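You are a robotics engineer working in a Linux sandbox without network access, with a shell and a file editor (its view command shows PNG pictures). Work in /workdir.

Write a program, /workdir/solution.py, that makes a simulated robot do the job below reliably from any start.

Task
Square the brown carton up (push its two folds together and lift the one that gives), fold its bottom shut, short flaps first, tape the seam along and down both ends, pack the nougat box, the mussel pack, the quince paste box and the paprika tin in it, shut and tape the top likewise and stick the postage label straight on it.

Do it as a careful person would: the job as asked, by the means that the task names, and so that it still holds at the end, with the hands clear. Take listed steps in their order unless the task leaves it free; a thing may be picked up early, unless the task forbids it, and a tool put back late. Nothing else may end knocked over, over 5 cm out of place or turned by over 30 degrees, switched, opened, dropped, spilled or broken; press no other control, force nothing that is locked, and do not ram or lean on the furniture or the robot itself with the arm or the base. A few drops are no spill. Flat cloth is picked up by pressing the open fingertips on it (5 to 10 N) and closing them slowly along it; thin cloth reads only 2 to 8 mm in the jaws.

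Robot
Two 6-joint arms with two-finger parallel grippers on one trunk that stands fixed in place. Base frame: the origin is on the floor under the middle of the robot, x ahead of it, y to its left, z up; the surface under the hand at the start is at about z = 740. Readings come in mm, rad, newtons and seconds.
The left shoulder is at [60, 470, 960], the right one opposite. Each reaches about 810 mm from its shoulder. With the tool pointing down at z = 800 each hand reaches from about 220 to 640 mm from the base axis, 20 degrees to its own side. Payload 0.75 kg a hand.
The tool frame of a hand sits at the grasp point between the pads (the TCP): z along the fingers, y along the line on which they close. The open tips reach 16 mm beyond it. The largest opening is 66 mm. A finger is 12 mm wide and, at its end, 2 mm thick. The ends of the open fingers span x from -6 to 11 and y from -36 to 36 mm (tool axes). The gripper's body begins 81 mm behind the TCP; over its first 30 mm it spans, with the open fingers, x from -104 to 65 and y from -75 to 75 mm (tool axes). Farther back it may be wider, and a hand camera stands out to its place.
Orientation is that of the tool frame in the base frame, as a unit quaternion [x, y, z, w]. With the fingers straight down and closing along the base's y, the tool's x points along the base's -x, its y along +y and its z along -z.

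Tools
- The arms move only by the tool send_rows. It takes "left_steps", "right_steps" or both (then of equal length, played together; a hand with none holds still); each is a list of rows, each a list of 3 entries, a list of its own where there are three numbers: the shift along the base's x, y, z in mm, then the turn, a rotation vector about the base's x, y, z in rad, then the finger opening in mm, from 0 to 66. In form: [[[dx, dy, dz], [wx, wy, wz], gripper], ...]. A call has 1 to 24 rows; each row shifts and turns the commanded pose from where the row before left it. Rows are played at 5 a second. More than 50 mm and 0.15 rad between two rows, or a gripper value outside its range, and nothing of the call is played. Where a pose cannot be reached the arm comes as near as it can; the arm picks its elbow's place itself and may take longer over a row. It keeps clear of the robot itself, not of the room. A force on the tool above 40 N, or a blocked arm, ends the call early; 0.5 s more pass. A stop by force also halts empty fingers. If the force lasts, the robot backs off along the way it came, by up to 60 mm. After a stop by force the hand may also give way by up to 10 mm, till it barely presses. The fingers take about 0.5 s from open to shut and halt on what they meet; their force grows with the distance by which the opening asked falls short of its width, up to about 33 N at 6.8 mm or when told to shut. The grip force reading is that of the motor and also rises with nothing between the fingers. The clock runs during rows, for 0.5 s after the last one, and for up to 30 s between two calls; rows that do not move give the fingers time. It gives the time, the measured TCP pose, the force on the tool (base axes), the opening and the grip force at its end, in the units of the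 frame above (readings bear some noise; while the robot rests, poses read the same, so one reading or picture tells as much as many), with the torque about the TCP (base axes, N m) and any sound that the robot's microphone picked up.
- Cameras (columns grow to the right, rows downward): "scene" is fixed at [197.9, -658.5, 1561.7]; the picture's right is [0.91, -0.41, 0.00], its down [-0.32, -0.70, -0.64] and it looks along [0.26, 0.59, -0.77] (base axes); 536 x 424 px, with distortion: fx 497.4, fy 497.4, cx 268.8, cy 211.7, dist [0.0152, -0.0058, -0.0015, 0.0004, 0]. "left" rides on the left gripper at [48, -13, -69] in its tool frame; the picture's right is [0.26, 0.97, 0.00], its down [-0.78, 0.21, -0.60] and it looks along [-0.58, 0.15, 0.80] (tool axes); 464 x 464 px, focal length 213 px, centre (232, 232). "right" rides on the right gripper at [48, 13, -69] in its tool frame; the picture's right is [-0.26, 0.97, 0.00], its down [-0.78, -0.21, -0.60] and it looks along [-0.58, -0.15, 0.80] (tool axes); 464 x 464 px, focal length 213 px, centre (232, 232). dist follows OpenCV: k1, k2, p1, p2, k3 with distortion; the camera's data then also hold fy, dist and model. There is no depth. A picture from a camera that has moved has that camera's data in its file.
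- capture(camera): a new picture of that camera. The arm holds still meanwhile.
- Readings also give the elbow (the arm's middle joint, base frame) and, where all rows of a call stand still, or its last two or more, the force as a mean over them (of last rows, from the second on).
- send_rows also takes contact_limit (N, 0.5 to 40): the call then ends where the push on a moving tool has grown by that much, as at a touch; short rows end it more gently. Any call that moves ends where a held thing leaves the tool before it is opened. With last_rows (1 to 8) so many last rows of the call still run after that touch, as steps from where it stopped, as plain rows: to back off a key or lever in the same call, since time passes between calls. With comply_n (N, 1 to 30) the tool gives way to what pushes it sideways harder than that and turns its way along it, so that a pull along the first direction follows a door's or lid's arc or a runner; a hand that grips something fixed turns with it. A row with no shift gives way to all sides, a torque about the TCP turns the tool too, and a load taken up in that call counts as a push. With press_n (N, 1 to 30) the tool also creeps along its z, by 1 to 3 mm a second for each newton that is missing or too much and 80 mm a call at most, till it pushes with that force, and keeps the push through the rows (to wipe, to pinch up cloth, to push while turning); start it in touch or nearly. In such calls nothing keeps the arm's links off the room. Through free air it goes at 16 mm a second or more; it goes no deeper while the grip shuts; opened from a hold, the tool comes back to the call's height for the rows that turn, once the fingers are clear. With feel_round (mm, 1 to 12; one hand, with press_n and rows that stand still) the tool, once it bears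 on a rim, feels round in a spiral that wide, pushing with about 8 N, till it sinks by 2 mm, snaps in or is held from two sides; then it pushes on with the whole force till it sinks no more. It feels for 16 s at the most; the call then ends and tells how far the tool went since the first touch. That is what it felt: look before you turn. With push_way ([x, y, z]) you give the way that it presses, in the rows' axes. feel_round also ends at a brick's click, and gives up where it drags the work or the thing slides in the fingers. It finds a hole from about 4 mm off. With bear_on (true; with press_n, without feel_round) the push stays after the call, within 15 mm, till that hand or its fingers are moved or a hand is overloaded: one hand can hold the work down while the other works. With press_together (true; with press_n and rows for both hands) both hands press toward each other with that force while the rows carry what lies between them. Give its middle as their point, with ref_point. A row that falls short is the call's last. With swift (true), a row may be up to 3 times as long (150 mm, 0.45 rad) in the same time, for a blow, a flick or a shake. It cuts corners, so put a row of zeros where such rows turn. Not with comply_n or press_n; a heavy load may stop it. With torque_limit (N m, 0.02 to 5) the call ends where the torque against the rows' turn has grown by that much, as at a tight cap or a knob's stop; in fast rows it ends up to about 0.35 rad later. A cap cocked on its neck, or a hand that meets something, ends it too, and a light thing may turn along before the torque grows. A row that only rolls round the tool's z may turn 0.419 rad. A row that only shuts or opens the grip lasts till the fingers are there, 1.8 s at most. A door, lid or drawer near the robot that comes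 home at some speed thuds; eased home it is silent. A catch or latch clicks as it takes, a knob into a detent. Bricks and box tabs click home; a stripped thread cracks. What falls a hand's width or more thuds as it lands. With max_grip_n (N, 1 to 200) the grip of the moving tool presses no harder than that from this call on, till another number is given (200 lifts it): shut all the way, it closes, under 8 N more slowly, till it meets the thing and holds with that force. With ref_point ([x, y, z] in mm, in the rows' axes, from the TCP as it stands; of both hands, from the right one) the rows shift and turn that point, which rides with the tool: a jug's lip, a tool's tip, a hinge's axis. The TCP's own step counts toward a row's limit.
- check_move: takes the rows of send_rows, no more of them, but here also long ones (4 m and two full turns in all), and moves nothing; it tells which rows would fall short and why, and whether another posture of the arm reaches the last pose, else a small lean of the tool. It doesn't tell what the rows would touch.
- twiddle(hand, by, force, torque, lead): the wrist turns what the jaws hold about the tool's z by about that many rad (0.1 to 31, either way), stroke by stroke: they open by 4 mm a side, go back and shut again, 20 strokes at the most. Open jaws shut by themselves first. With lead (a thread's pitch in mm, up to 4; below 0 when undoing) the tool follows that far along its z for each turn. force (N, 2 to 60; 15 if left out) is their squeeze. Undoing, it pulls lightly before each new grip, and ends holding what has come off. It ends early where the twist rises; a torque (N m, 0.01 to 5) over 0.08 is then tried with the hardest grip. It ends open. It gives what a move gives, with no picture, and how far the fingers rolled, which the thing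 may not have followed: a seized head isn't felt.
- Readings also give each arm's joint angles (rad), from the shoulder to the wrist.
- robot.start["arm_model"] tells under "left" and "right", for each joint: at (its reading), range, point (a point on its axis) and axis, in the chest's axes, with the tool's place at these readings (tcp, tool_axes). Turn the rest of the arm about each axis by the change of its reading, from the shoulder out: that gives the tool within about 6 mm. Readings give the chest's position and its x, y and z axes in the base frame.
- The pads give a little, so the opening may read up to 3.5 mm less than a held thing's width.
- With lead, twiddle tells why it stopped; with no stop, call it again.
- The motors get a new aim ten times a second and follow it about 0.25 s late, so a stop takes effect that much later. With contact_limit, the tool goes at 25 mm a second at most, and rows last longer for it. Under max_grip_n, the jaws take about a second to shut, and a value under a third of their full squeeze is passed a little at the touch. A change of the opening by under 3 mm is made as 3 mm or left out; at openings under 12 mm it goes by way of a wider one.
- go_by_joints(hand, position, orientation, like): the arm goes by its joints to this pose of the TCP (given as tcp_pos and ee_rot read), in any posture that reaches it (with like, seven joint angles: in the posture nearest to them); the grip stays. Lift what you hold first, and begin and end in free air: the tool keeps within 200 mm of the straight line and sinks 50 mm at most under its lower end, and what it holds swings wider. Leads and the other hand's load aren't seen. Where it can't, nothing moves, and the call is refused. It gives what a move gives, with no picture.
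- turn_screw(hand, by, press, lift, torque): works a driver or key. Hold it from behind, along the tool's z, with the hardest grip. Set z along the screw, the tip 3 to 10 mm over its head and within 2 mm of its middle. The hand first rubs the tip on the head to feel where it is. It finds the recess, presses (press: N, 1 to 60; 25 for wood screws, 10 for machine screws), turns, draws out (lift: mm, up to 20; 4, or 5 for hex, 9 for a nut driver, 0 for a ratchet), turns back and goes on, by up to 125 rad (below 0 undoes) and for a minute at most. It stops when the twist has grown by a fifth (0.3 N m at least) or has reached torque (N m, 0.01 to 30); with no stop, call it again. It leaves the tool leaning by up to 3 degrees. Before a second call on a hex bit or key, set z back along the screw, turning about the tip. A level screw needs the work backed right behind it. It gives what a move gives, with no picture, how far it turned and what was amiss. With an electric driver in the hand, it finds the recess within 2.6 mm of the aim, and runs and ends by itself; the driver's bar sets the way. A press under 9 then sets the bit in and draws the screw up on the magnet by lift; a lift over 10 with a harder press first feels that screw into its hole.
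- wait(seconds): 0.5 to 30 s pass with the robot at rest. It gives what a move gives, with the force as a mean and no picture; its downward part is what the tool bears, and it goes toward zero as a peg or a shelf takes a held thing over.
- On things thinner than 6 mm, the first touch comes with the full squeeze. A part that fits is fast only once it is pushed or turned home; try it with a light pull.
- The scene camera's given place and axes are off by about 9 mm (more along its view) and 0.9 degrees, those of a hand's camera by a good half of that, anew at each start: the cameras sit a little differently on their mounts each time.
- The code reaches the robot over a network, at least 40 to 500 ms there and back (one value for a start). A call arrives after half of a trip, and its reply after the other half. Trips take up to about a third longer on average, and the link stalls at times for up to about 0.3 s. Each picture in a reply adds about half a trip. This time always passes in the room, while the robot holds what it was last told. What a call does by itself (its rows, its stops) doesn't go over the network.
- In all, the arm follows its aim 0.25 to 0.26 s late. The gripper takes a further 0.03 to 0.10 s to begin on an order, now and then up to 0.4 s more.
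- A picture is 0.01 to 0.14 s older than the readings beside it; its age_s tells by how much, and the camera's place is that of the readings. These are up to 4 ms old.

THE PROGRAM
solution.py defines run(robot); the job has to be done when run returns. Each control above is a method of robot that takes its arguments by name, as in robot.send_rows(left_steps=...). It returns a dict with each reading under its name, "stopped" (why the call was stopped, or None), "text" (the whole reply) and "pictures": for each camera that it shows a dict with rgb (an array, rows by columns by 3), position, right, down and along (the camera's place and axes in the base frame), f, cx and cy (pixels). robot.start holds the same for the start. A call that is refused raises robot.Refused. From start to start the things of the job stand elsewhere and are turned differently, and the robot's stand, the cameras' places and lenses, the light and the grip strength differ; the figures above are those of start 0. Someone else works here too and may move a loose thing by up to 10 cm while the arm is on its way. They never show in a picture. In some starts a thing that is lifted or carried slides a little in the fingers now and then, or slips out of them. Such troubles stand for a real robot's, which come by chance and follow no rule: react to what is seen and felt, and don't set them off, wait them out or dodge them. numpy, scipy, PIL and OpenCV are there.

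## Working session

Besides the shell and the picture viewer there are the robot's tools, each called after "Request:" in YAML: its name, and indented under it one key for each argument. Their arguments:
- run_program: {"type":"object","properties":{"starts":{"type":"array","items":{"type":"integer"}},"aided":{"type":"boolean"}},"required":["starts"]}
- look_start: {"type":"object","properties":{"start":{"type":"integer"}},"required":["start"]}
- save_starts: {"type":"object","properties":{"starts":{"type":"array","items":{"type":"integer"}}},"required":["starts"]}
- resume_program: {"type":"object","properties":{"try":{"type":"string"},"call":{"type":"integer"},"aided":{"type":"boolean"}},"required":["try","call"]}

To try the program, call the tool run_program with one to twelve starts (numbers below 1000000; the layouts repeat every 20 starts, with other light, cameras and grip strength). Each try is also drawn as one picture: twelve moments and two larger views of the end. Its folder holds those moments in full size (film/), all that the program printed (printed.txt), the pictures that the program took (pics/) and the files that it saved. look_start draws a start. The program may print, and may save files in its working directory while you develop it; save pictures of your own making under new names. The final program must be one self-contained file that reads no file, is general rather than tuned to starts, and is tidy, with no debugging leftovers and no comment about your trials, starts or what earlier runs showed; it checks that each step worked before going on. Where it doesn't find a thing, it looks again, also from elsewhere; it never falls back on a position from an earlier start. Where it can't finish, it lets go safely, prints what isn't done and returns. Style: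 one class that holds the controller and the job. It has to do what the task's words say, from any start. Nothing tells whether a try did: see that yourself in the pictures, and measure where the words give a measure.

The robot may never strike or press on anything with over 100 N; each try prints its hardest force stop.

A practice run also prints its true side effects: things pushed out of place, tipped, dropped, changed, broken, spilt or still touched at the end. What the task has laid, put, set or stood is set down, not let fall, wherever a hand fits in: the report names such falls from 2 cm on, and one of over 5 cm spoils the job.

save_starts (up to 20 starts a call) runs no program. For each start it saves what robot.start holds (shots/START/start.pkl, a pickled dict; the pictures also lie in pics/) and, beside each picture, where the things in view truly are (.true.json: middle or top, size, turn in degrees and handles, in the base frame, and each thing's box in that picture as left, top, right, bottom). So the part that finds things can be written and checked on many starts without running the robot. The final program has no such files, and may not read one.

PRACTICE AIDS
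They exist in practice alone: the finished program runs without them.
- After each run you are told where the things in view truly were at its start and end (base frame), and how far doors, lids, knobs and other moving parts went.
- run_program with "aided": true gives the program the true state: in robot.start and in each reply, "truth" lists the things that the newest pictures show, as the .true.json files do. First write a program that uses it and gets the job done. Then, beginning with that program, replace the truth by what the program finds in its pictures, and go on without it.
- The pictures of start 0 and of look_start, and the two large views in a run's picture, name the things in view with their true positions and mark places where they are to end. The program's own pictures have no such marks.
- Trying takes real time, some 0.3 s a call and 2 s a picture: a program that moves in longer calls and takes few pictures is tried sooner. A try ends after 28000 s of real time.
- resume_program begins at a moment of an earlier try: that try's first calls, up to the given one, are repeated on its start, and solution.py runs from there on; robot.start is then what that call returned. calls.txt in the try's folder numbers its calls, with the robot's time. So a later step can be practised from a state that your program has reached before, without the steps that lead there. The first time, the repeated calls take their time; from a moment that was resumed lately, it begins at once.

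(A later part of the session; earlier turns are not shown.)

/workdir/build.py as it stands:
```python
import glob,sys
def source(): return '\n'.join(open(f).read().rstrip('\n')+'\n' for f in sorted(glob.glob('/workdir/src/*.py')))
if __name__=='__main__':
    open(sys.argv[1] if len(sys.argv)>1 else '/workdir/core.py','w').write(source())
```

```bash
cd /workdir; cat src/70_pack.py src/80_label.py; cat dev.py
```

```text
    # ------------------------------------------------------------------ packing

    def plan_spread(self, carton):
        """Each hand bends a long flap outward, so that a hand fits in."""
        strokes = []
        for hand, index in long_sides(carton).items():
            inward, start = SIDE[hand] * lid(carton)[2], np.clip(carton.flaps[TOP, index], -30, 25)
            rot, tilt, _, roll = tool_options([15, 22, 30, 38, 46], heading(inward) + np.arange(-75, 76, 15))
            across = np.degrees(np.arctan2(rot[..., 2] @ inward, -rot[:, 2, 2]))
            pos = [on_flap(flap(carton, TOP, index, angle), -1, rot)
                   for angle in np.r_[start + 15, start + 15, np.linspace(start, -95, 7)]]
            pos = [pos[0] + 50 * Z, *pos[1:], pos[-1] + 60 * Z - 15 * inward, pos[-1] + 110 * Z]
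            cost = np.where(across < 39, (tilt + across) / 20 + 2 * (roll == 0), np.inf)
            strokes.append(self.choose(hand, np.stack(pos, 1), rot[:, None], cost, 12, 0, opening=0,
                                       ignore=(f"carton flap {TOP}{index}",), beside=strokes and strokes[0]))
        return strokes

    def spread(self):
        strokes = self.plan_spread(self.carton)
        self.set_about(*strokes)
        self.trace(strokes, [1], 20)
        self.trace(strokes, range(2, 9), 10)
        self.call("wait", seconds=3)
        self.believe(folded(self.carton, TOP, {FRONT: -52, BACK: -52}))
        self.trace(strokes, [9, 10], 15)
        self.see_carton(loose=[TOP])

    def size_of(self, name):
        return 2 * self.things[name].shape.boxes[0].half

    def plan_move(self, hand, name, place, grips, there=None, turning=None, heights=()):
        """Takes a thing at its place by one of some grips, and sets it down there, turned so, from some heights."""
        path = [(there + (turning @ grips.held_pos[..., None])[..., 0] + height, turning @ grips.held_rot) for height in heights]
        if place is not None:
            path = [(placed(grips.pos, place) + z * Z, spin(Z, place[3]) @ grips.rot) for z in (85, 25, 0, 15, 70)] + path
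        width = self.size_of(name)[1]
        stroke = self.choose(hand, *stacked(path), grips.cost, 12, -4, leap=[4] * (len(path) > 5),
                             opening=min(width + 10, OPEN), touch=(name, "table", "board", f"carton flap {BOTTOM}"))
        return changed(stroke, grip=picked(grips, stroke.index), opening=min(width + 22, OPEN))

    def plan_pack(self, carton, name, hand, place=None):
        """Things at the ends go in leaning about their inner lower edge, to keep the hand off the short flaps."""
        (_, ahead, left), size, way = lid(carton), self.size_of(name), np.sign(SLOTS[name][0])
        grips = box_grips(size, [-16, -8, 0, 8, 16], [-16, -8, 0, 8, 16])
        i, lean, yaw = grid(np.arange(len(grips.pos)), [12, 16, 20, 24] if way else [0], [0, 180])
        leaning, half = spin(left, -way * lean), way * size[1] / 2 * ahead
        return self.plan_move(hand, name, place, changed(picked(grips, i), cost=grips.cost[i] + lean / 8),
                              self.slot(carton, name)[:3] - half + leaning @ half,
                              leaning @ spin(Z, heading(left) + yaw),
                              [z * Z - way * inward * ahead for z, inward in ((195, 8), (110, 8), (30, 4), (0, 0))])

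    def plan_relay(self, hand, name, spot=None):
        """Takes a thing however it can be reached, to set it down at a spot."""
        size, place = self.size_of(name), self.things[name].place
        grips = box_grips(size, np.arange(-48, 49, 12), vec(-0.2, 0, 0.2) * size[0], np.arange(-20, 21, 10), [-16, 0, 16])
        if spot is None:
            return self.plan_move(hand, name, place, grips)
        i, yaw = grid(np.arange(len(grips.pos)), [0, 180])
        return self.plan_move(hand, name, place, picked(grips, i), spot[:3], spin(Z, spot[3] + yaw), np.outer([70, 35, 12, -3], Z))

    def slot(self, carton, name):
        """The place of a thing in the carton."""
        _, ahead, left = lid(carton)
        x, y, _ = carton.pos + SLOTS[name][0] * ahead + SLOTS[name][1] * left
        return vec(x, y, self.table + 2 * BOARD, heading(left))

    def meeting_spots(self):
        """Spots of the table where the left hand could leave a thing for the right one, and how bad each is."""
        points = plane(np.arange(max(self.table_edge + 45, 240), 560, 15), np.arange(-260, 260, 15), self.table).reshape(-1, 3)
        bad = sum(np.maximum(norm((points - shoulder(hand))[:, :2]) - reach, 0) / 15
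                  for hand, reach in (("left", 610), ("right", 560)))
        for height, wanted in ((20, 80), (70, 80), (110, 110), (150, 110)):
            room = [box_distance(b, points + height * Z) for name, b in self.world.items()
                    if not name.startswith(("table", "board"))]
            bad = bad + np.maximum(wanted - np.min(room, 0), 0) / 15
        rim = np.abs(self.on_board(points))
        return points, bad + np.maximum(35 - rim, 0) / 3

    def on_board(self, points):
        """How far points lie within the rim of the goods' board, seen from above."""
        board = self.world["board of goods"]
        return -box_distance(changed(board, half=board.half + 1000 * Z), points)

    def meeting_spot(self, hand, name):
        """The place where a hand best leaves a thing for the right one to pack, or None."""
        (points, bad), edges = self.meeting_spots(), self.things[name].shape.edges[:, :3]
        i, yaw = grid(np.argsort(bad)[:200], np.arange(0, 180, 15))
        places = np.column_stack([points[i], yaw])
        within = self.on_board(placed(edges, places))
        places[:, 2] += TRAY * (within.min(-1) > 0)
        good = ((within.min(-1) > 0) | (within.max(-1) < -8)) & (self.room_for(placed(edges, places) + 20 * Z) > 17)
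        best, least = None, np.inf
        for count, place in enumerate(places[good][np.argsort((bad[i] + 2 * self.rng.random(len(i)))[good])][:200]):
            if count > 25 and least < np.inf:
                break
            with suppress(RuntimeError):
                strain = self.plan_pack(self.carton, name, "right", place).strain + self.plan_relay(hand, name, place).strain
                if strain < least:
                    best, least = place, strain
        return best

    def move_good(self, name, plan, place):
        stroke, size = self.approach(name, plan), self.size_of(name)
        hand, grip = stroke.hand, stroke.grip
        self.grasp(name, stroke, size[1], 15, fill(box((size[2] / 2 * Z - grip.held_pos) @ grip.held_rot, size, grip.held_rot.T), 12))
        self.travel(hand, stroke.q[5], pace=0.8)
        for j, step in ((6, 20), (7, 12)):
            self.trace([stroke], [j], step)
            self.settle(hand)
        self.trace([stroke], [8], 6)
        self.let_go(hand, min(size[1] + 10, OPEN))
        self.note(name, self.things[name].shape, place)
        self.trace([stroke], [7, 6, 5], 15)
        if self.spot(name, [self.snapshot(hand)]) is None:
            self.find_again(name)

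    def easiest(self, plan):
        """The stroke of the hand that can best carry out a plan, or None."""
        strokes = []
        for hand in SIDE:
            with suppress(RuntimeError):
                strokes.append(plan(hand))
        return min(strokes, key=lambda stroke: stroke.strain, default=None)

    def pack_next(self):
        """Takes a thing to the carton, or to where the hand that reaches into the carton can take it.

        The things for the carton's ends go in first; one that is not yet due is moved only to make way.
        """
        waiting = [name for name in GOODS if name not in self.inside]
        due = [name for name in waiting if SLOTS[name][0]] or waiting[:1]
        for name in due + [name for name in waiting if name not in due + self.passed]:
            def plan(hand):
                return self.plan_pack(self.carton, name, hand, self.things[name].place)

            packing = name in due and self.easiest(plan)
            if not packing or (packing.strain > 12 and name not in self.passed):
                taking = self.easiest(lambda hand: self.plan_relay(hand, name))
                spot = self.meeting_spot(taking.hand, name) if taking else None
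                if spot is not None:
                    self.move_good(name, lambda: self.plan_relay(taking.hand, name, spot), spot)
                    self.passed.append(name)
                    return
            if packing:
                self.move_good(name, lambda: plan(packing.hand), self.slot(self.carton, name))
                self.see_carton(loose=[TOP], hands=[packing.hand])
                return
        raise RuntimeError(f"no hand can take the {due[0]}")

    def packed(self, name):
        return (np.abs((self.things[name].place[:3] - self.carton.pos) @ self.carton.rot[:, ::2])
                < (LENGTH / 2, WIDTH / 2)).all()

    def pack(self):
        def whole_plan(carton):
            strokes = [self.plan_pack(carton, name, "right") for name in list(GOODS)[:2]]
            return strokes + [Record(strain=2 * self.meeting_spots()[1].min())]

        for _ in range(3):
            if self.carton.flaps[TOP, [FRONT, BACK]].max() > -30:
                self.bring(self.plan_spread, self.carry, (380, -150, -20))
                self.attempt(self.spread)
        if not self.inside:
            self.bring(whole_plan, self.carry, (380, -280, -10), (35, 70, 15))
        for _ in range(24):
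            self.attempt(self.pack_next)
            for name in GOODS:
                if name not in self.inside and self.packed(name):
                    self.inside.append(name)
                    del self.world[name]
            self.imagine(self.carton)
            if len(self.inside) == len(GOODS):
                return
        raise RuntimeError("not all things are in the carton")
    # ------------------------------------------------------------------ labelling

    def plan_label(self, carton):
        """Pinches a corner of the label's free end and lays it lengthwise on a long flap, hanging end first."""
        (top, ahead, left), place = lid(carton), self.things["label"].place
        azimuth, roll, yaw, along, steeper = grid([-75, -65, -55, -45, 45, 55, 65, 75], [0, 180], [0, 180],
                                                  [-32, -16, 0, 16, 32], [0, 7, 14])
        taking, laying = (frame(tilted(65 - part * steeper, azimuth), y=Z) @ spin(Z, roll) for part in (0, 1))
        side, back = np.outer(-np.sign(azimuth), Y), -unit(taking[..., 2] * [1, 1, 0])
        corner = (13 - LABEL[0] / 2) * X + (LABEL[1] / 2 - 15) * side
        path = [(placed(corner - taking @ TIP + off, place), spin(Z, place[3]) @ taking) for off in
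                (60 * back + 35 * Z, 32 * back, 0, 10 * Z - 15 * X, 130 * Z - 30 * X)]
        turning = spin(Z, heading(ahead) + yaw)
        middle = top + (turning @ (31 * side + np.outer(along, X))[..., None])[..., 0]
        offs = [z * Z - inward * unit(corner) for z, inward in ((120, 16), (85, 16), (65, 16), (45, 10), (25, 4), (10, 1), (0, 0))]
        path += [(middle + 3 * Z + (turning @ (corner - laying @ TIP + off)[..., None])[..., 0], turning @ laying)
                 for off in offs + [35 * back + 2 * Z, 65 * back + 60 * Z]]
        cost = (75 - np.abs(azimuth)) / 10 + np.abs(along) / 12 + steeper / 4
        stroke = self.easiest(lambda hand: self.choose(hand, *stacked(path), cost, 8, -5, leap=[4], opening=20,
                                                       ignore=("label",), touch=("carton",)))
        if not stroke:
            raise RuntimeError("no hand can take the label to the carton")
        return changed(stroke, opening=26, place=vec(*middle[stroke.index], heading(ahead) + yaw[stroke.index]))

    def lay_label(self):
        stroke = self.approach("label", lambda: self.plan_label(self.carton))
        hand, (place, rot) = stroke.hand, (self.things["label"].place, stroke.rot[2])
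        hanging = box((place[:3] - 35 * Z - stroke.pos[2]) @ rot, (90, LABEL[1], 70), rot.T @ spin(Z, place[3]))
        self.grasp("label", stroke, 0, 200, fill(hanging, 20))
        self.travel(hand, stroke.q[5], pace=0.4)
        self.settle(hand)
        self.trace([stroke], range(6, 12), 6)
        self.let_go(hand, 12)
        self.trace([stroke], [12], 5)
        self.trace([stroke], [13])
        self.things["label"] = Record(shape=label_shape("card"), place=stroke.place)
        self.see_carton()
        self.find_again("label")

    def plan_dab(self):
        """A fingertip presses the label down spot by spot, from its middle outward."""
        place = self.things["label"].place
        marks = [(x, y, z) for x in (0, 24, 48, -24, -48) for y in (0, -28, 28) for z in (12, 0)]
        points = placed(np.array([(0, 0, 70)] + marks + [(0, 0, 70)], float), place)
        rot, tilt, _, _ = tool_options([10, 25, 40], place[3] + vec(-90, 90))
        pos = np.stack([touching(point, Z, rot) for point in points], 1)
        return self.choose("right", pos, rot[:, None], tilt / 20, opening=0, touch=("carton", "label"))

    def dab(self):
        stroke = self.plan_dab()
        self.begin(stroke)
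        for j in range(1, len(stroke.pos) - 1, 2):
            self.trace([stroke], [j])
            self.trace([stroke], [j + 1], 6, pushes={"right": -4 * Z})
            self.trace([stroke], [j], pushes={"right": np.zeros(3)})
        self.trace([stroke], [-1])
        self.see_carton()
        self.find_again("label")

    def labelled(self):
        off = np.abs((self.things["label"].place[:3] - self.carton.pos) @ self.carton.rot[:, ::2])
        return (off < (HALF_LONG, HALF_WIDE)).all()

    def stick_label(self):
        for _ in range(4):
            if not self.labelled():
                self.bring(lambda carton: [self.plan_label(carton)], self.drag, (370, -130, -10), (35, 60, 15), 5)
                self.attempt(self.lay_label)
        if not self.labelled():
            raise RuntimeError("the label is not on the carton")
        self.attempt(self.dab)
        if abs(wrap(self.things["label"].place[3] - heading(lid(self.carton)[1]), 180)) > 8:
            raise RuntimeError("the label sits askew")
import sys, glob, pickle, time, traceback, os, copy
sys.path.insert(0,'/workdir')
import build
_src=build.source(); _core='/workdir/v/core_%x.py'%(__import__('zlib').crc32(_src.encode()))
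if not os.path.exists(_core): open(_core,'w').write(_src)
exec(compile(_src,_core,'exec'))
np.set_printoptions(suppress=True,precision=2,linewidth=200)
_log=None
def say(*a):
    global _log
    if _log is None: _log=open('log.txt','w')
    print(*a,file=_log,flush=True)
I=lambda v:' '.join('%.0f'%x for x in np.ravel(v))
def carton_truth(truth,old=None):
    T={t['name'].replace('brown carton ',''):t for t in truth}
    ths=[T[n]['now'] if n[0] in 'lr' else 180-T[n]['now'] for n in T if n.endswith(' wall')]
    if not ths and old is None: return None
    th=ths[0] if ths else old.angle; e=vec(np.cos(np.radians(th)),0,np.sin(np.radians(th))); m=vec(e[2],0,-e[0])
    C={'front':-72.5*e-1.85*Z,'back':72.5*e+1.85*Z,'left':-105*X-1.85*m,'right':105*X+1.85*m}
    P,Q=[],[]
    for n,t in T.items():
        w=n.split()
        if n=='brown carton': P.append(C['front']);Q.append(t['centre'])
        elif n.endswith(' wall'): P.append(C[w[0]]);Q.append(t['centre'])
        elif n.endswith(' flap'): P.append(C[w[0]]+Y*(48.5 if w[0] in('front','back') else 45)*(1 if w[1]=='top' else -1));Q.append(t['pivot'])
    P,Q=np.array(P),np.array(Q,float)
    if len(P)<3: return None
    R=Rotation.align_vectors(Q-Q.mean(0),P-P.mean(0))[0].as_matrix(); c=Q.mean(0)-R@P.mean(0)
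    F=np.zeros((2,4)) if old is None else old.flaps.copy(); seen=np.zeros((2,4),bool)
    for n,t in T.items():
        if n.endswith(' flap'): ij=int(n.split()[1]=='top'),'frbl'.index(n[0]); F[ij]=t['now']; seen[ij]=True
    return Record(pos=c,rot=R,angle=th,flaps=F,seen=seen,res=np.abs(P@R.T+c-Q).max())
TN={'label':'postage label','gun':'red tape gun'}
def kstr(k): return 'c %s yaw %.1f up %s th %.0f fl %s | %s'%(I(k.pos),heading(k.rot[:,0]),I(k.rot[2]*100),k.angle,I(k.flaps[0]),I(k.flaps[1]))
def slim(v): return changed(v,tone=None,edges=None,clear=np.packbits(v.clear>0.5))
def fat(v,white):
    v=changed(v,clear=np.unpackbits(v.clear)[:v.rgb.shape[0]*v.rgb.shape[1]].reshape(v.rgb.shape[:2]).astype('f')); v.tone=(tones(v.rgb)-white[v.camera][0])*white[v.camera][1]; v.edges=edge_fields(v); return v
class Dev(Packer):
    verbose=False; depth=0
    def __init__(s,robot):
        s.n=0; s.truth={}; s.fresh=[]; s.T=np.eye(3),np.zeros(3); s.done=[]; s.k=None; s.npic=0
        Packer.__init__(s,robot); st=robot.start
        if st['t']>0:
            for f in sorted(glob.glob('/workdir/runs/*/ck_%.2f.pkl'%st['t']))[::-1]:
                d=pickle.load(open(f,'rb'))
                if all(np.allclose(d['now'][h+'_tcp_pos'],st[h+'_tcp_pos'],atol=.5) for h in SIDE):
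                    d.pop('now'); s.__dict__.update(d); s.sealed=set(s.sealed); s.taped|=s.sealed; say('loaded',f); break
            else: print('NO CHECKPOINT'); raise SystemExit
    def ck(s,name=''):
        s.call('wait',seconds=.5)
        d={k:v for k,v in s.__dict__.items() if k not in('robot','troubles','verbose','depth','until')}
        pickle.dump(d,open('ck_%.2f.pkl'%s.now['t'],'wb')); say('CK',name,'call',s.n,'t %.0f'%s.now['t'])
    def call(s,name,**kw):
        try: r=Packer.call(s,name,**kw)
        except s.robot.Refused as e: say('  REFUSED',name,e); raise
        s.n+=1
        if name=='capture':
            s.fresh=[t for t in s.fresh if t['t']>s.now['t']-25]+[dict(t,t=s.now['t']) for t in r.get('truth',[])]
            for t in r.get('truth',[]): s.truth[t['name']]=t
        if r.get('stopped'): say('  [%d] STOPPED'%s.n,r['stopped'][:140])
        for k in r:
            if 'out of reach' in k or ('heard' in k and str(r[k]).replace('rip','').strip(', ')): say('  [%d] !'%s.n,k[:30],r[k])
        return r
    def rep(s,*hs,tag=''):
        out=[]
        for h in hs:
            p,R=s.pose(h); pc,Rc=s.goal(h)
            out.append(f"{h[0]} {I(p)} e {I(p-pc)} F {I(s.now[h+'_force'])}"+(f" gap {s.gap(h)}" if s.grip[h]<66 else ''))
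        say(f"    [{s.n}]",tag,' | '.join(out),str(s.now.get('heard','')))
    def follow(s,paths,*a,**k):
        Packer.follow(s,paths,*a,**k)
        if s.verbose and sys._getframe(1).f_code.co_name not in('pass_through','settle'): s.rep(*paths,tag=where())
    def mine(s,p): return s.T[0]@vec(*p)+s.T[1]
    def true_carton(s):
        last=max([t['t'] for t in s.fresh]+[0]); k=carton_truth([t for t in s.fresh if t['t']>=last-12],s.k)
        if k is None: return None
        s.k=k; return changed(k,pos=s.mine(k.pos),rot=s.T[0]@k.rot)
    def state(s,tag=''):
        s.call('capture',camera='scene'); k=s.true_carton(); say('    ',tag,'true',k and kstr(k)); return k
    def centre(s,n):
        t=s.things[n]; return t.place[:3]+(t.shape.boxes[0].centre if n in GOODS else 0)
    def align(s):
        ns=[n for n in s.things if TN.get(n,n) in s.truth]; k=carton_truth(list(s.truth.values()))
        if not ns: return
        P=np.array([s.truth[TN.get(n,n)]['centre'] for n in ns]+[k.pos]); Q=np.array([s.centre(n) for n in ns]+[s.carton.pos])
        R=Rotation.align_vectors((Q-Q.mean(0))*[1,1,0],(P-P.mean(0))*[1,1,0])[0].as_matrix(); t=Q.mean(0)-R@P.mean(0); t[2]=s.table-TABLE; s.T=R,t
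        say('frame: yaw %.1f shift at centre'%heading(R[:,0]),I(s.mine((400,-150,740))-(400,-150,740)),'res',[I(r) for r in P@R.T+t-Q],'edge %.0f'%s.table_edge,[n for n in('leaflet','basin') if n not in s.world])
    def map_table(s,views):
        Packer.map_table(s,views); s.align(); say('offsets',[np.degrees(s.offset[h]) for h in SIDE],kstr(s.carton))
    def match_carton(s,guesses,views,**f):
        t0=time.process_time(); k=Packer.match_carton(guesses,views,**f); t=s.true_carton()
        pickle.dump(dict(guesses=guesses,views=[slim(v) for v in views],f=f,white=s.white,true=t,fit=k,table=s.table,world=s.world),open('fit_%04d.pkl'%s.n,'wb'))
        say('   [%d] fit %.2f'%(s.n,k.score),kstr(k),'(%s, %.0f s)'%(''.join(v.camera[0] for v in views),time.process_time()-t0))
        if t: say('         true   ',kstr(t),' err',I(k.pos-t.pos),'%.1f'%wrap(heading(k.rot[:,0])-heading(t.rot[:,0]),360))
        return k
    def place_flat(s,fit):
        Packer.place_flat(s,fit); t=s.true_carton(); say('   flat e %.2f c %.2f'%(fit.edge,fit.colour),kstr(s.carton),'| true',t and kstr(t))
    def spot(s,n,views):
        old=s.things[n]; r=Packer.spot(s,n,views); t=s.truth.get(TN.get(n,n)); f=refine(s.things[n].shape,s.things[n].place,views,first=3)
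        pickle.dump(dict(name=n,thing=old,views=[slim(v) for v in views],white=s.white,true=t and dict(t,mine=s.mine(t['centre'])),table=s.table,world=s.world),open('spot_%04d.pkl'%s.n,'wb'))
        say('   [%d] spot'%s.n,n,'moved',r and '%.1f'%r,'e %.2f c %.2f'%(f.edge,f.colour),I(s.things[n].place),*(['err',I(s.centre(n)-s.mine(t['centre'])),'%.1f'%wrap(s.things[n].place[3]-t['yaw']-heading(s.T[0][:,0]),90),'tilt',t['tilt']] if t else [])); return r
    def tape_cover(s):
        r=Packer.tape_cover(s); say('   tape cover',np.array(r)); return r
    def best_place(s,plan,usual,spread):
        t0=time.process_time(); pl,l=Packer.best_place(s,plan,usual,spread); k=put_at(s.carton,*pl)
        say('  place',I(k.pos[:2]),'%.0f'%wrap(heading(k.rot[:,0]),180),'strain %.1f'%l,'now',I(s.carton.pos[:2]),'%.0f'%wrap(heading(s.carton.rot[:,0]),180),'strain %.1f'%s.strain(plan,s.carton),'(%.0f s)'%(time.process_time()-t0)); return pl,l
    def attempt(s,step,*a):
        name=step.__name__+' '+' '.join(str(x) if not isinstance(x,Record) else I(x.pos[:2]) for x in a)
        s.ck(name)
        if getattr(s,'until',None) and s.until(s,name): raise SystemExit
        def logged(*a):
            try: step(*a)
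            except s.troubles as e: s.fails=getattr(s,'fails',0)+1; say('  FAILED',name,':',e,'@',' < '.join('%s:%d'%(f.name,f.lineno) for f in traceback.extract_tb(e.__traceback__)[::-1][:5] if 'core' in f.filename)); raise
        logged.__name__=step.__name__
        return Packer.attempt(s,logged,*a)
    def steps(s):
        def wrapped(n,f):
            def g():
                say('==',n,'t %.0f'%s.now['t'])
                try: f()
                except s.troubles as e: say('GAVE UP',e,'@',' < '.join('%s:%d'%(f.name,f.lineno) for f in traceback.extract_tb(e.__traceback__)[::-1][:6] if 'core' in f.filename)); raise
                s.done.append(n)
            return g
        return {n:wrapped(n,f) for n,f in Packer.steps(s).items() if n not in s.done}
def where():
    f=sys._getframe(1)
    while f and f.f_code.co_name in('follow','glide','trace','shift','press','set_grip','roll_to','where'): f=f.f_back
    return '%s:%d'%(f.f_code.co_name,f.f_lineno)
def why(d,h,q,opening=None,touch=(),ignore=()):
    c,r,soft=d.balls(h,q,opening); out=[]
    for n,b in d.world.items():
        if n.startswith(tuple(ignore)): continue
        f=soft if n.startswith(tuple(touch)) else 0; D=box_distance(b,c[...,f:,:])-r[f:]; j,m=np.unravel_index(D.argmin(),D.shape)
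        p,R=forward(h,q[j]); out.append((D.min(),n,j,I((c[j,m+f]-p)@R)))
    return '; '.join('%s %.0f @%d (%s)'%(n,x,j,l) for x,n,j,l in sorted(out)[:2])
def go(robot,until=None,verbose=True,**kw):
    d=Dev(robot); d.until=until; d.verbose=verbose; d.__dict__.update(kw)
    try: d.work()
    except SystemExit: pass
    except Exception: say(traceback.format_exc()); print(traceback.format_exc()[-300:])
    say('end t %.0f calls %d'%(d.now['t'],d.n)); return d
def choose_dev(s,hand,pos,rot,cost=0.0,want=20.0,least=3.0,leap=(),opening=OPEN,touch=(),ignore=(),beside=None):
    st=[];f=sys._getframe(1)
    while f and len(st)<8: st.append(f.f_code.co_name); f=f.f_back
    talk=getattr(s,'talk',True) and not set(st)&{'strain','reach_toward','meeting_spot','peek','easiest'} and st[3:4]!=['pack_good'] or getattr(s,'talk',0)==2
    try: b=Packer.choose(s,hand,pos,rot,cost,want,least,leap,opening,touch,ignore,beside)
    except RuntimeError:
        if talk:
            try: b=Packer.choose(s,hand,pos,rot,cost,want,-200,leap,opening,touch,ignore); say('   no option',hand,sys._getframe(1).f_code.co_name,why(s,hand,b.q,opening,touch,ignore))
            except RuntimeError:
                P,R=np.broadcast_arrays(np.asarray(pos,float)[...,None],rot); q=np.concatenate([inverse(hand,P[...,0],R,f) for f in(0,1)]); r=q-s.offset[hand]
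                say('   no option',hand,sys._getframe(1).f_code.co_name,'of',len(q),'reach',(q[...,2]>ELBOW_BEND+.43).sum(0),'limits',((np.minimum(r-LOW,HIGH-r).min(-1)>.05)&(np.abs(r[...,4])>.2)&(q[...,2]>ELBOW_BEND+.43)).sum(0))
        raise
    if talk and s.clearance(hand,b.q,opening,touch,ignore+('arm',)).min()<min(want,10)-5: say('   tight',hand,sys._getframe(1).f_code.co_name,why(s,hand,b.q,opening,touch,ignore))
    return b
Dev.choose=choose_dev
```

```bash
cd /workdir; grep -n "" runs/092_start5/log.txt | sed -n 1,140p | cut -c1-190 | grep -v "set_about\|begin" | head -130
```

```text
1:== looking over the table t 0
2:   flat e 0.62 c 0.73 c 347 -303 744 yaw -94.2 up 0 0 100 th 0 fl 0 0 0 0 | 0 0 0 0 | true c 353 -301 746 yaw -93.9 up 0 0 100 th 2 fl 0 0 0 0 | 0 0 0 0
3:frame: yaw -0.4 shift at centre -5 -0 0 res ['-1 0 0', '-0 -0 0', '0 -1 0', '0 -0 0', '0 -0 0', '-0 -0 0', '0 2 3'] edge 196 []
4:offsets [array([ 0.78, -0.25,  0.15, -1.19,  0.11, -0.23]), array([-0.71,  0.22, -0.07,  1.44,  1.78,  1.5 ])] c 347 -303 744 yaw -94.2 up 0 0 100 th 0 fl 0 0 0 0 | 0 0 0 0
5:== squaring the carton up t 116
6:  place 332 -292 -86 strain 7.9 now 347 -303 86 strain 10.8 (15 s)
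7:CK drag 332 -292 call 55 t 147
8:   [62] fit 0.38 c 348 -301 744 yaw -94.2 up 0 0 100 th 0 fl 0 0 0 0 | 0 0 0 0 (lrs, 0 s)
9:         true    c 347 -301 747 yaw -94.5 up 0 -0 100 th 2 fl 0 0 0 0 | 0 -0 0 0  err 1 -0 -3 0.2
10:    [63] drag:1598 l 256 -125 773 e 0 0 -1 F -8 16 4 gap 0.0 | r 386 -474 773 e -1 -1 1 F 2 1 4 gap 0.0 
11:    [64] drag:1600 l 258 -128 768 e 2 -3 3 F -10 22 10 gap 0.0 | r 383 -474 766 e -4 -1 2 F -1 0 13 gap 0.0 
12:    [65] drag:1601 l 224 -131 769 e 5 -2 4 F 11 -19 0 gap 0.0 | r 396 -457 765 e 0 -2 0 F -4 -3 10 gap 0.0 
13:    [66] drag:1603 l 222 -132 770 e 4 -3 5 F 2 -2 -2 gap 0.0 | r 396 -456 764 e 1 -1 0 F -3 -3 6 gap 0.0 
14:    [67] drag:1604 l 219 -131 825 e 0 -2 -0 F 1 -3 -6 gap 0.0 | r 391 -454 820 e -5 1 -4 F -1 0 -8 gap 0.0 
15:   flat e 0.60 c 0.60 c 335 -288 744 yaw -86.3 up 0 0 100 th 0 fl 0 0 0 0 | 0 0 0 0 | true c 335 -290 747 yaw -86.5 up 0 -0 100 th 2 fl -0 0 0 0 | 0 -0 0 0
16:CK open_up  call 73 t 171
17:   [81] fit 0.42 c 336 -290 744 yaw -86.8 up 0 0 100 th 0 fl 0 0 0 0 | 0 0 0 0 (lrs, 1 s)
18:         true    c 335 -290 747 yaw -86.5 up 0 -0 100 th 2 fl -0 0 0 0 | 0 -0 0 0  err 1 0 -3 -0.2
19:    [82] open_up:1709 l 288 -91 758 e 1 1 6 F -8 18 14 gap 0.0 | r 344 -451 765 e -2 0 5 F -11 -3 31 
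20:    [83] open_up:1714 l 287 -89 758 e 1 2 0 F 7 -16 -7 gap 0.0 | r 342 -450 770 e -4 1 -3 F 8 -2 -8 
21:    [84] buckle:1690 l 287 -89 758 e 0 3 1 F 5 -10 -6 gap 0.0 | r 343 -427 772 e -1 -0 -1 F 10 -2 -8 
22:    [85] buckle:1691 l 287 -89 760 e 0 2 2 F -2 6 -5 gap 0.0 | r 340 -424 772 e -4 3 -2 F 10 -3 -7 
23:    [86] buckle:1693 l 288 -93 763 e 1 -2 5 F 4 -3 -4 gap 0.0 | r 341 -419 799 e -3 3 -1 F 2 -6 -9 
24:    [87] buckle:1697 l 283 -104 770 e -3 -12 13 F 0 0 -5 gap 0.0 | r 339 -410 801 e -5 12 1 F 5 -1 -7 
25:    [88] buckle:1698 l 287 -95 766 e 1 -3 8 F 2 -7 -4 gap 0.0 | r 340 -400 852 e -3 3 -2 F 0 1 -9 
26:    [89] open_up:1720 l 289 -91 765 e 2 0 7 F 1 -3 -3 gap 0.0 | r 339 -369 889 e -2 -0 -1 F 0 1 -7 
27:    [90] open_up:1721 l 286 -74 811 e 0 2 -2 F 7 -15 -5 gap 0.0 | r 332 -263 913 e -1 -0 -1 F -8 -4 1 
28:    [92] open_up:1723 l 288 -126 807 e -1 -0 0 F -8 16 3 gap 0.0 | r 340 -383 889 e -1 0 -0 F 1 1 5 
29:    [93] open_up:1725 l 289 -95 875 e 2 2 -1 F 7 -16 -4 gap 0.0 | r 342 -429 963 e -2 -1 -2 F 2 0 -8 
30:   [98] fit 0.29 c 321 -267 767 yaw -88.6 up 0 0 100 th 18 fl 0 0 0 0 | 0 0 0 0 (lrs, 2 s)
31:         true    c 334 -267 747 yaw -86.9 up 0 -0 100 th 2 fl 0 0 0 0 | 0 -0 0 0  err -13 -1 20 -1.8
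32:   [103] fit 0.25 c 322 -267 767 yaw -88.1 up 0 0 100 th 18 fl 0 0 0 0 | 0 0 0 0 (lrslrs, 6 s)
33:         true    c 334 -267 747 yaw -86.9 up 0 -0 100 th 2 fl 0 0 0 0 | 0 -0 0 0  err -12 -0 20 -1.2
34:  FAILED open_up  : the carton is not as it should be @ see_carton:1355 < open_up:1727
35:   flat e 0.59 c 0.63 c 336 -267 744 yaw -87.7 up 0 0 100 th 0 fl 0 0 0 0 | 0 0 0 0 | true c 334 -267 747 yaw -86.9 up 0 -0 100 th 2 fl 0 0 0 0 | 0 -0 0 0
36:  place 334 -297 -86 strain 8.1 now 336 -267 -88 strain 13.9 (14 s)
37:CK drag 334 -297 call 109 t 252
38:   [116] fit 0.38 c 335 -268 744 yaw -86.6 up 0 0 100 th 0 fl 0 0 0 0 | 0 0 0 0 (lrs, 1 s)
39:         true    c 334 -267 747 yaw -87.0 up 0 -0 100 th 2 fl 0 0 0 0 | 0 0 0 0  err 1 -1 -3 0.3
40:    [117] drag:1598 l 275 -97 772 e 0 -0 -1 F 2 -3 4 gap 0.0 | r 394 -430 771 e -1 0 -1 F 0 0 5 gap 0.0 
41:    [118] drag:1600 l 275 -96 765 e -0 1 0 F -6 15 12 gap 0.0 | r 394 -431 766 e -1 0 2 F -6 -2 16 gap 0.0 
42:    [119] drag:1601 l 268 -126 763 e -0 3 -2 F -7 19 10 gap 0.0 | r 401 -455 767 e 2 3 3 F -7 4 11 gap 0.0 
43:    [120] drag:1603 l 267 -128 764 e -1 1 -1 F -6 14 5 gap 0.0 | r 402 -457 767 e 2 2 3 F -2 2 6 gap 0.0 
44:    [121] drag:1604 l 266 -129 823 e -2 0 -2 F -0 2 -7 gap 0.0 | r 399 -460 824 e 0 -2 -0 F -0 1 -9 gap 0.0 
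45:   flat e 0.61 c 0.60 c 333 -294 744 yaw -84.6 up 0 0 100 th 0 fl 0 0 0 0 | 0 0 0 0 | true c 333 -296 747 yaw -85.0 up 0 -0 100 th 2 fl -0 0 0 0 | 0 0 0 0
46:CK open_up  call 127 t 273
47:   [134] fit 0.44 c 334 -297 744 yaw -85.1 up 0 0 100 th 0 fl 0 0 0 0 | 0 0 0 0 (lrs, 1 s)
48:         true    c 333 -296 747 yaw -85.0 up 0 -0 100 th 2 fl -0 0 0 0 | 0 0 0 0  err 1 -1 -3 -0.1
49:    [135] open_up:1709 l 280 -98 758 e 2 0 6 F -8 20 14 gap 0.0 | r 343 -454 765 e -5 2 5 F -16 -3 34 
50:    [136] open_up:1714 l 280 -100 758 e 2 -1 0 F 7 -13 -7 gap 0.0 | r 341 -454 770 e -7 2 -3 F 7 -1 -9 
51:    [137] buckle:1690 l 279 -99 758 e 1 -0 0 F 5 -11 -6 gap 0.0 | r 343 -431 771 e -3 1 -2 F 9 -1 -7 
52:    [138] buckle:1691 l 279 -98 758 e 1 0 0 F 4 -6 -6 gap 0.0 | r 341 -429 770 e -5 2 -3 F 5 -5 -7 
53:    [139] buckle:1693 l 279 -98 758 e 1 0 0 F 7 -8 -4 gap 0.0 | r 341 -427 799 e -4 0 -2 F 1 -12 -8 
54:    [140] buckle:1697 l 279 -98 758 e 1 -0 1 F 4 2 -6 gap 0.0 | r 342 -427 801 e -3 1 0 F 9 -19 -4 
55:    [141] buckle:1698 l 280 -95 758 e 1 4 0 F 6 -6 -2 gap 0.0 | r 346 -418 853 e 2 -9 -1 F 3 -14 -5 
56:    [142] buckle:1701 l 279 -95 759 e 1 4 1 F 4 -6 -5 gap 0.0 | r 342 -430 772 e -3 2 -1 F 1 -0 6 
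57:    [143] open_up:1714 l 279 -95 759 e 1 3 1 F 4 -6 -4 gap 0.0 | r 347 -454 771 e -1 2 0 F -9 2 4 
58:    [144] buckle:1690 l 279 -95 759 e 1 3 2 F 3 -5 -4 gap 0.0 | r 342 -430 769 e -3 2 -2 F 8 0 -7 
59:    [145] buckle:1691 l 278 -97 761 e -1 1 3 F -2 3 -5 gap 0.0 | r 341 -427 769 e -4 4 -2 F 9 -2 -8 
60:    [146] buckle:1693 l 277 -103 766 e -1 -5 9 F -0 2 -6 gap 0.0 | r 339 -420 797 e -6 8 -2 F -1 0 -9 
61:    [147] buckle:1701 l 278 -101 765 e -0 -3 8 F 6 -14 -3 gap 0.0 | r 343 -432 769 e -2 -1 -0 F 1 -0 5 
62:    [148] open_up:1714 l 278 -100 765 e -0 -1 7 F 3 -8 -3 gap 0.0 | r 346 -456 773 e -2 1 -1 F -1 1 -9 
63:    [149] buckle:1690 l 279 -99 765 e 1 -1 7 F 3 -8 -2 gap 0.0 | r 344 -432 772 e -2 -1 -2 F 8 -1 -8 
64:    [150] buckle:1691 l 279 -99 765 e 0 -1 8 F -1 4 -4 gap 0.0 | r 342 -428 772 e -4 3 -2 F 8 -1 -9 
65:    [151] buckle:1693 l 277 -104 768 e -1 -5 10 F 4 -8 -6 gap 0.0 | r 339 -420 798 e -6 8 -2 F 1 -1 -9 
66:    [152] buckle:1701 l 279 -99 766 e 1 -1 8 F 2 -5 -2 gap 0.0 | r 342 -432 771 e -3 -0 -1 F 0 0 5 
67:    [153] open_up:1714 l 279 -99 766 e 1 -1 8 F 2 -5 -2 gap 0.0 | r 347 -455 767 e -1 1 0 F -7 2 4 
68:    [154] buckle:1690 l 279 -99 766 e 1 -1 8 F 2 -3 -2 gap 0.0 | r 343 -431 766 e -3 0 -1 F 8 -1 -7 
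69:    [155] buckle:1691 l 278 -100 767 e 0 -1 9 F -2 3 -2 gap 0.0 | r 342 -427 766 e -3 5 -0 F 4 0 -7 
70:    [156] buckle:1693 l 278 -105 770 e -0 -6 13 F -2 5 -4 gap 0.0 | r 339 -419 792 e -6 9 -1 F -1 -1 -9 
71:    [157] buckle:1701 l 279 -101 768 e 1 -3 10 F 5 -10 -3 gap 0.0 | r 345 -431 765 e -1 0 0 F 0 0 9 
72:    [158] open_up:1718 l 279 -99 800 e 1 -0 -3 F -0 1 -7 gap 0.0 | r 345 -457 806 e -3 -1 -4 F -0 1 -9 
73:  FAILED open_up  : the carton did not open @ open_up:1719
74:   flat e 0.63 c 0.51 c 317 -269 744 yaw -81.7 up 0 0 100 th 0 fl 0 0 0 0 | 0 0 0 0 | true c 316 -270 747 yaw -81.6 up 0 -0 100 th 2 fl 0 0 0 0 | 0 0 0 0
75:  place 443 -292 -73 strain 8.2 now 317 -269 -82 strain inf (12 s)
76:CK drag 443 -292 call 164 t 338
77:   [170] fit 0.40 c 317 -270 744 yaw -82.1 up 0 0 100 th 0 fl 0 0 0 0 | 0 0 0 0 (lrs, 0 s)
78:         true    c 316 -270 747 yaw -81.6 up -0 -0 100 th 2 fl 0 0 0 0 | 0 0 0 0  err 1 0 -3 -0.6
79:    [171] drag:1598 l 286 -100 774 e 2 1 1 F -5 14 4 gap 0.0 | r 338 -434 773 e -2 0 0 F 2 1 5 gap 0.0 
80:    [175] drag:1600 l 287 -102 767 e 2 -1 2 F -6 18 16 gap 0.0 | r 343 -433 767 e 2 1 3 F -6 -4 22 gap 0.0 
81:    [176] drag:1601 l 354 -126 768 e -6 -4 3 F -9 16 12 gap 0.0 | r 452 -447 766 e -2 -0 1 F -14 0 13 gap 0.0 
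82:    [177] drag:1603 l 359 -126 768 e -2 -4 3 F -4 1 6 gap 0.0 | r 454 -447 766 e 0 -0 2 F -12 0 8 gap 0.0 
83:    [178] drag:1604 l 363 -119 825 e 3 3 0 F 3 -9 -6 gap 0.0 | r 454 -447 824 e -0 -0 -1 F 0 -0 -8 gap 0.0 
84:    [180] travel:1146 l 338 -146 944 e 0 2 -2 F 6 -12 -3 
85:   flat e 0.60 c 0.58 c 408 -289 744 yaw -74.4 up 0 0 100 th 0 fl 0 0 0 0 | 0 0 0 0 | true c 408 -289 747 yaw -74.7 up -0 0 100 th 2 fl 0 0 0 0 | 0 0 0 0
86:CK open_up  call 185 t 366
87:   [193] fit 0.45 c 410 -290 744 yaw -74.7 up 0 0 100 th 0 fl 0 0 0 0 | 0 0 0 0 (lrs, 0 s)
88:         true    c 408 -289 747 yaw -74.6 up 0 -0 100 th 2 fl 0 0 0 0 | 0 0 0 0  err 2 -1 -3 -0.0
89:    [194] open_up:1709 l 319 -106 758 e 2 1 6 F -7 16 14 gap 0.0 | r 487 -436 764 e 0 1 5 F -8 -1 11 
90:    [195] open_up:1714 l 319 -106 758 e 2 2 0 F 6 -14 -5 gap 0.0 | r 484 -437 772 e -2 0 -1 F 7 -1 -7 
91:    [196] buckle:1690 l 319 -105 758 e 1 2 1 F 6 -12 -5 gap 0.0 | r 481 -419 772 e 1 -7 -1 F 13 -6 -7 
92:    [197] buckle:1691 l 318 -106 759 e 0 1 1 F 7 -16 -6 gap 0.0 | r 480 -419 772 e -0 -6 -1 F 13 -11 -4 
93:    [198] buckle:1693 l 317 -109 761 e -0 -2 3 F -1 4 -6 gap 0.0 | r 474 -415 797 e -5 -6 -4 F -0 -15 -7 
94:    [199] buckle:1697 l 317 -117 770 e -0 -9 13 F 0 1 -5 gap 0.0 | r 471 -398 801 e -8 11 1 F 2 -8 -5 
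95:    [200] buckle:1698 l 316 -112 769 e -1 -4 12 F -0 -1 -1 gap 0.0 | r 470 -393 851 e -4 -2 -2 F -1 -4 -6 
96:    [201] open_up:1720 l 316 -108 770 e -1 -1 12 F -2 4 2 gap 0.0 | r 471 -380 893 e 7 -22 3 F 4 -16 0 
97:    [202] open_up:1721 l 317 -88 810 e 4 5 -2 F 6 -12 -4 gap 0.0 | r 447 -279 917 e 11 -23 4 F 15 -15 5 
98:    [204] open_up:1723 l 323 -140 807 e -3 0 0 F -8 20 2 gap 0.0 | r 470 -373 889 e 2 -1 0 F -11 0 0 
99:    [205] open_up:1725 l 317 -110 875 e -1 2 -1 F 6 -17 -4 gap 0.0 | r 480 -414 963 e -0 -0 -1 F 2 -0 -7 
100:   [210] fit 0.19 c 388 -245 816 yaw -81.5 up 0 0 100 th 84 fl 0 0 0 0 | 0 0 0 0 (lrs, 1 s)
101:         true    c 374 -166 747 yaw -81.5 up 0 0 100 th 2 fl 1 0 0 -1 | 1 0 0 -1  err 14 -79 69 0.1
102:   [215] fit 0.26 c 369 -175 767 yaw -82.4 up 0 0 100 th 18 fl 0 0 0 0 | 0 0 0 0 (lrslrs, 4 s)
103:         true    c 374 -166 747 yaw -81.5 up 0 0 100 th 2 fl 1 0 0 -1 | 1 0 0 -1  err -5 -9 20 -0.9
104:  FAILED open_up  : the carton is not as it should be @ see_carton:1355 < open_up:1727
105:   flat e 0.64 c 0.66 c 374 -164 744 yaw -81.6 up 0 0 100 th 0 fl 0 0 0 0 | 0 0 0 0 | true c 374 -166 747 yaw -81.6 up 0 0 100 th 2 fl 1 0 0 -1 | 1 0 0 -1
106:  place 403 -290 -40 strain 5.7 now 374 -164 -82 strain inf (10 s)
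107:CK drag 403 -290 call 221 t 441
108:   [231] fit 0.39 c 375 -166 744 yaw -81.1 up 0 0 100 th 0 fl 0 0 0 0 | 0 0 0 0 (lrs, 0 s)
109:         true    c 374 -166 747 yaw -81.6 up -0 -0 100 th 2 fl 1 0 0 -1 | 1 0 0 -1  err 1 0 -3 0.5
110:    [232] drag:1598 l 247 -3 775 e 2 2 3 F -6 9 11 gap 0.0 | r 500 -310 769 e -4 2 -3 F 2 -0 4 gap 0.0 
111:    [236] drag:1600 l 248 -8 775 e 2 -3 11 F -8 15 32 gap 0.0 | r 504 -311 762 e -0 0 -2 F -6 -2 6 gap 0.0 
112:  [237] STOPPED stopped in row 2 (left hand): the force on the tool passed its limit at 40 N (the readings are from after the stop); the commanded pose is n
113:  FAILED drag 403 -290 : stopped in row 2 (left hand): the force on the tool passed its limit at 40 N (the readings are from after the stop); the commanded pose is now the measured one @
114:    [238] withdraw:1481 r 503 -313 826 e -5 1 -6 F 0 -0 -8 gap 0.0 
115:    [239] withdraw:1481 l 248 -10 843 e -2 5 -3 F 5 -6 -7 gap 0.0 
116:   flat e 0.60 c 0.63 c 378 -169 744 yaw -82.5 up 0 0 100 th 0 fl 0 0 0 0 | 0 0 0 0 | true c 376 -168 747 yaw -81.7 up 0 -0 100 th 2 fl 1 0 0 -1 | 1 0 0 -1
117:CK drag 403 -290 call 246 t 474
118:end t 474 calls 246
```

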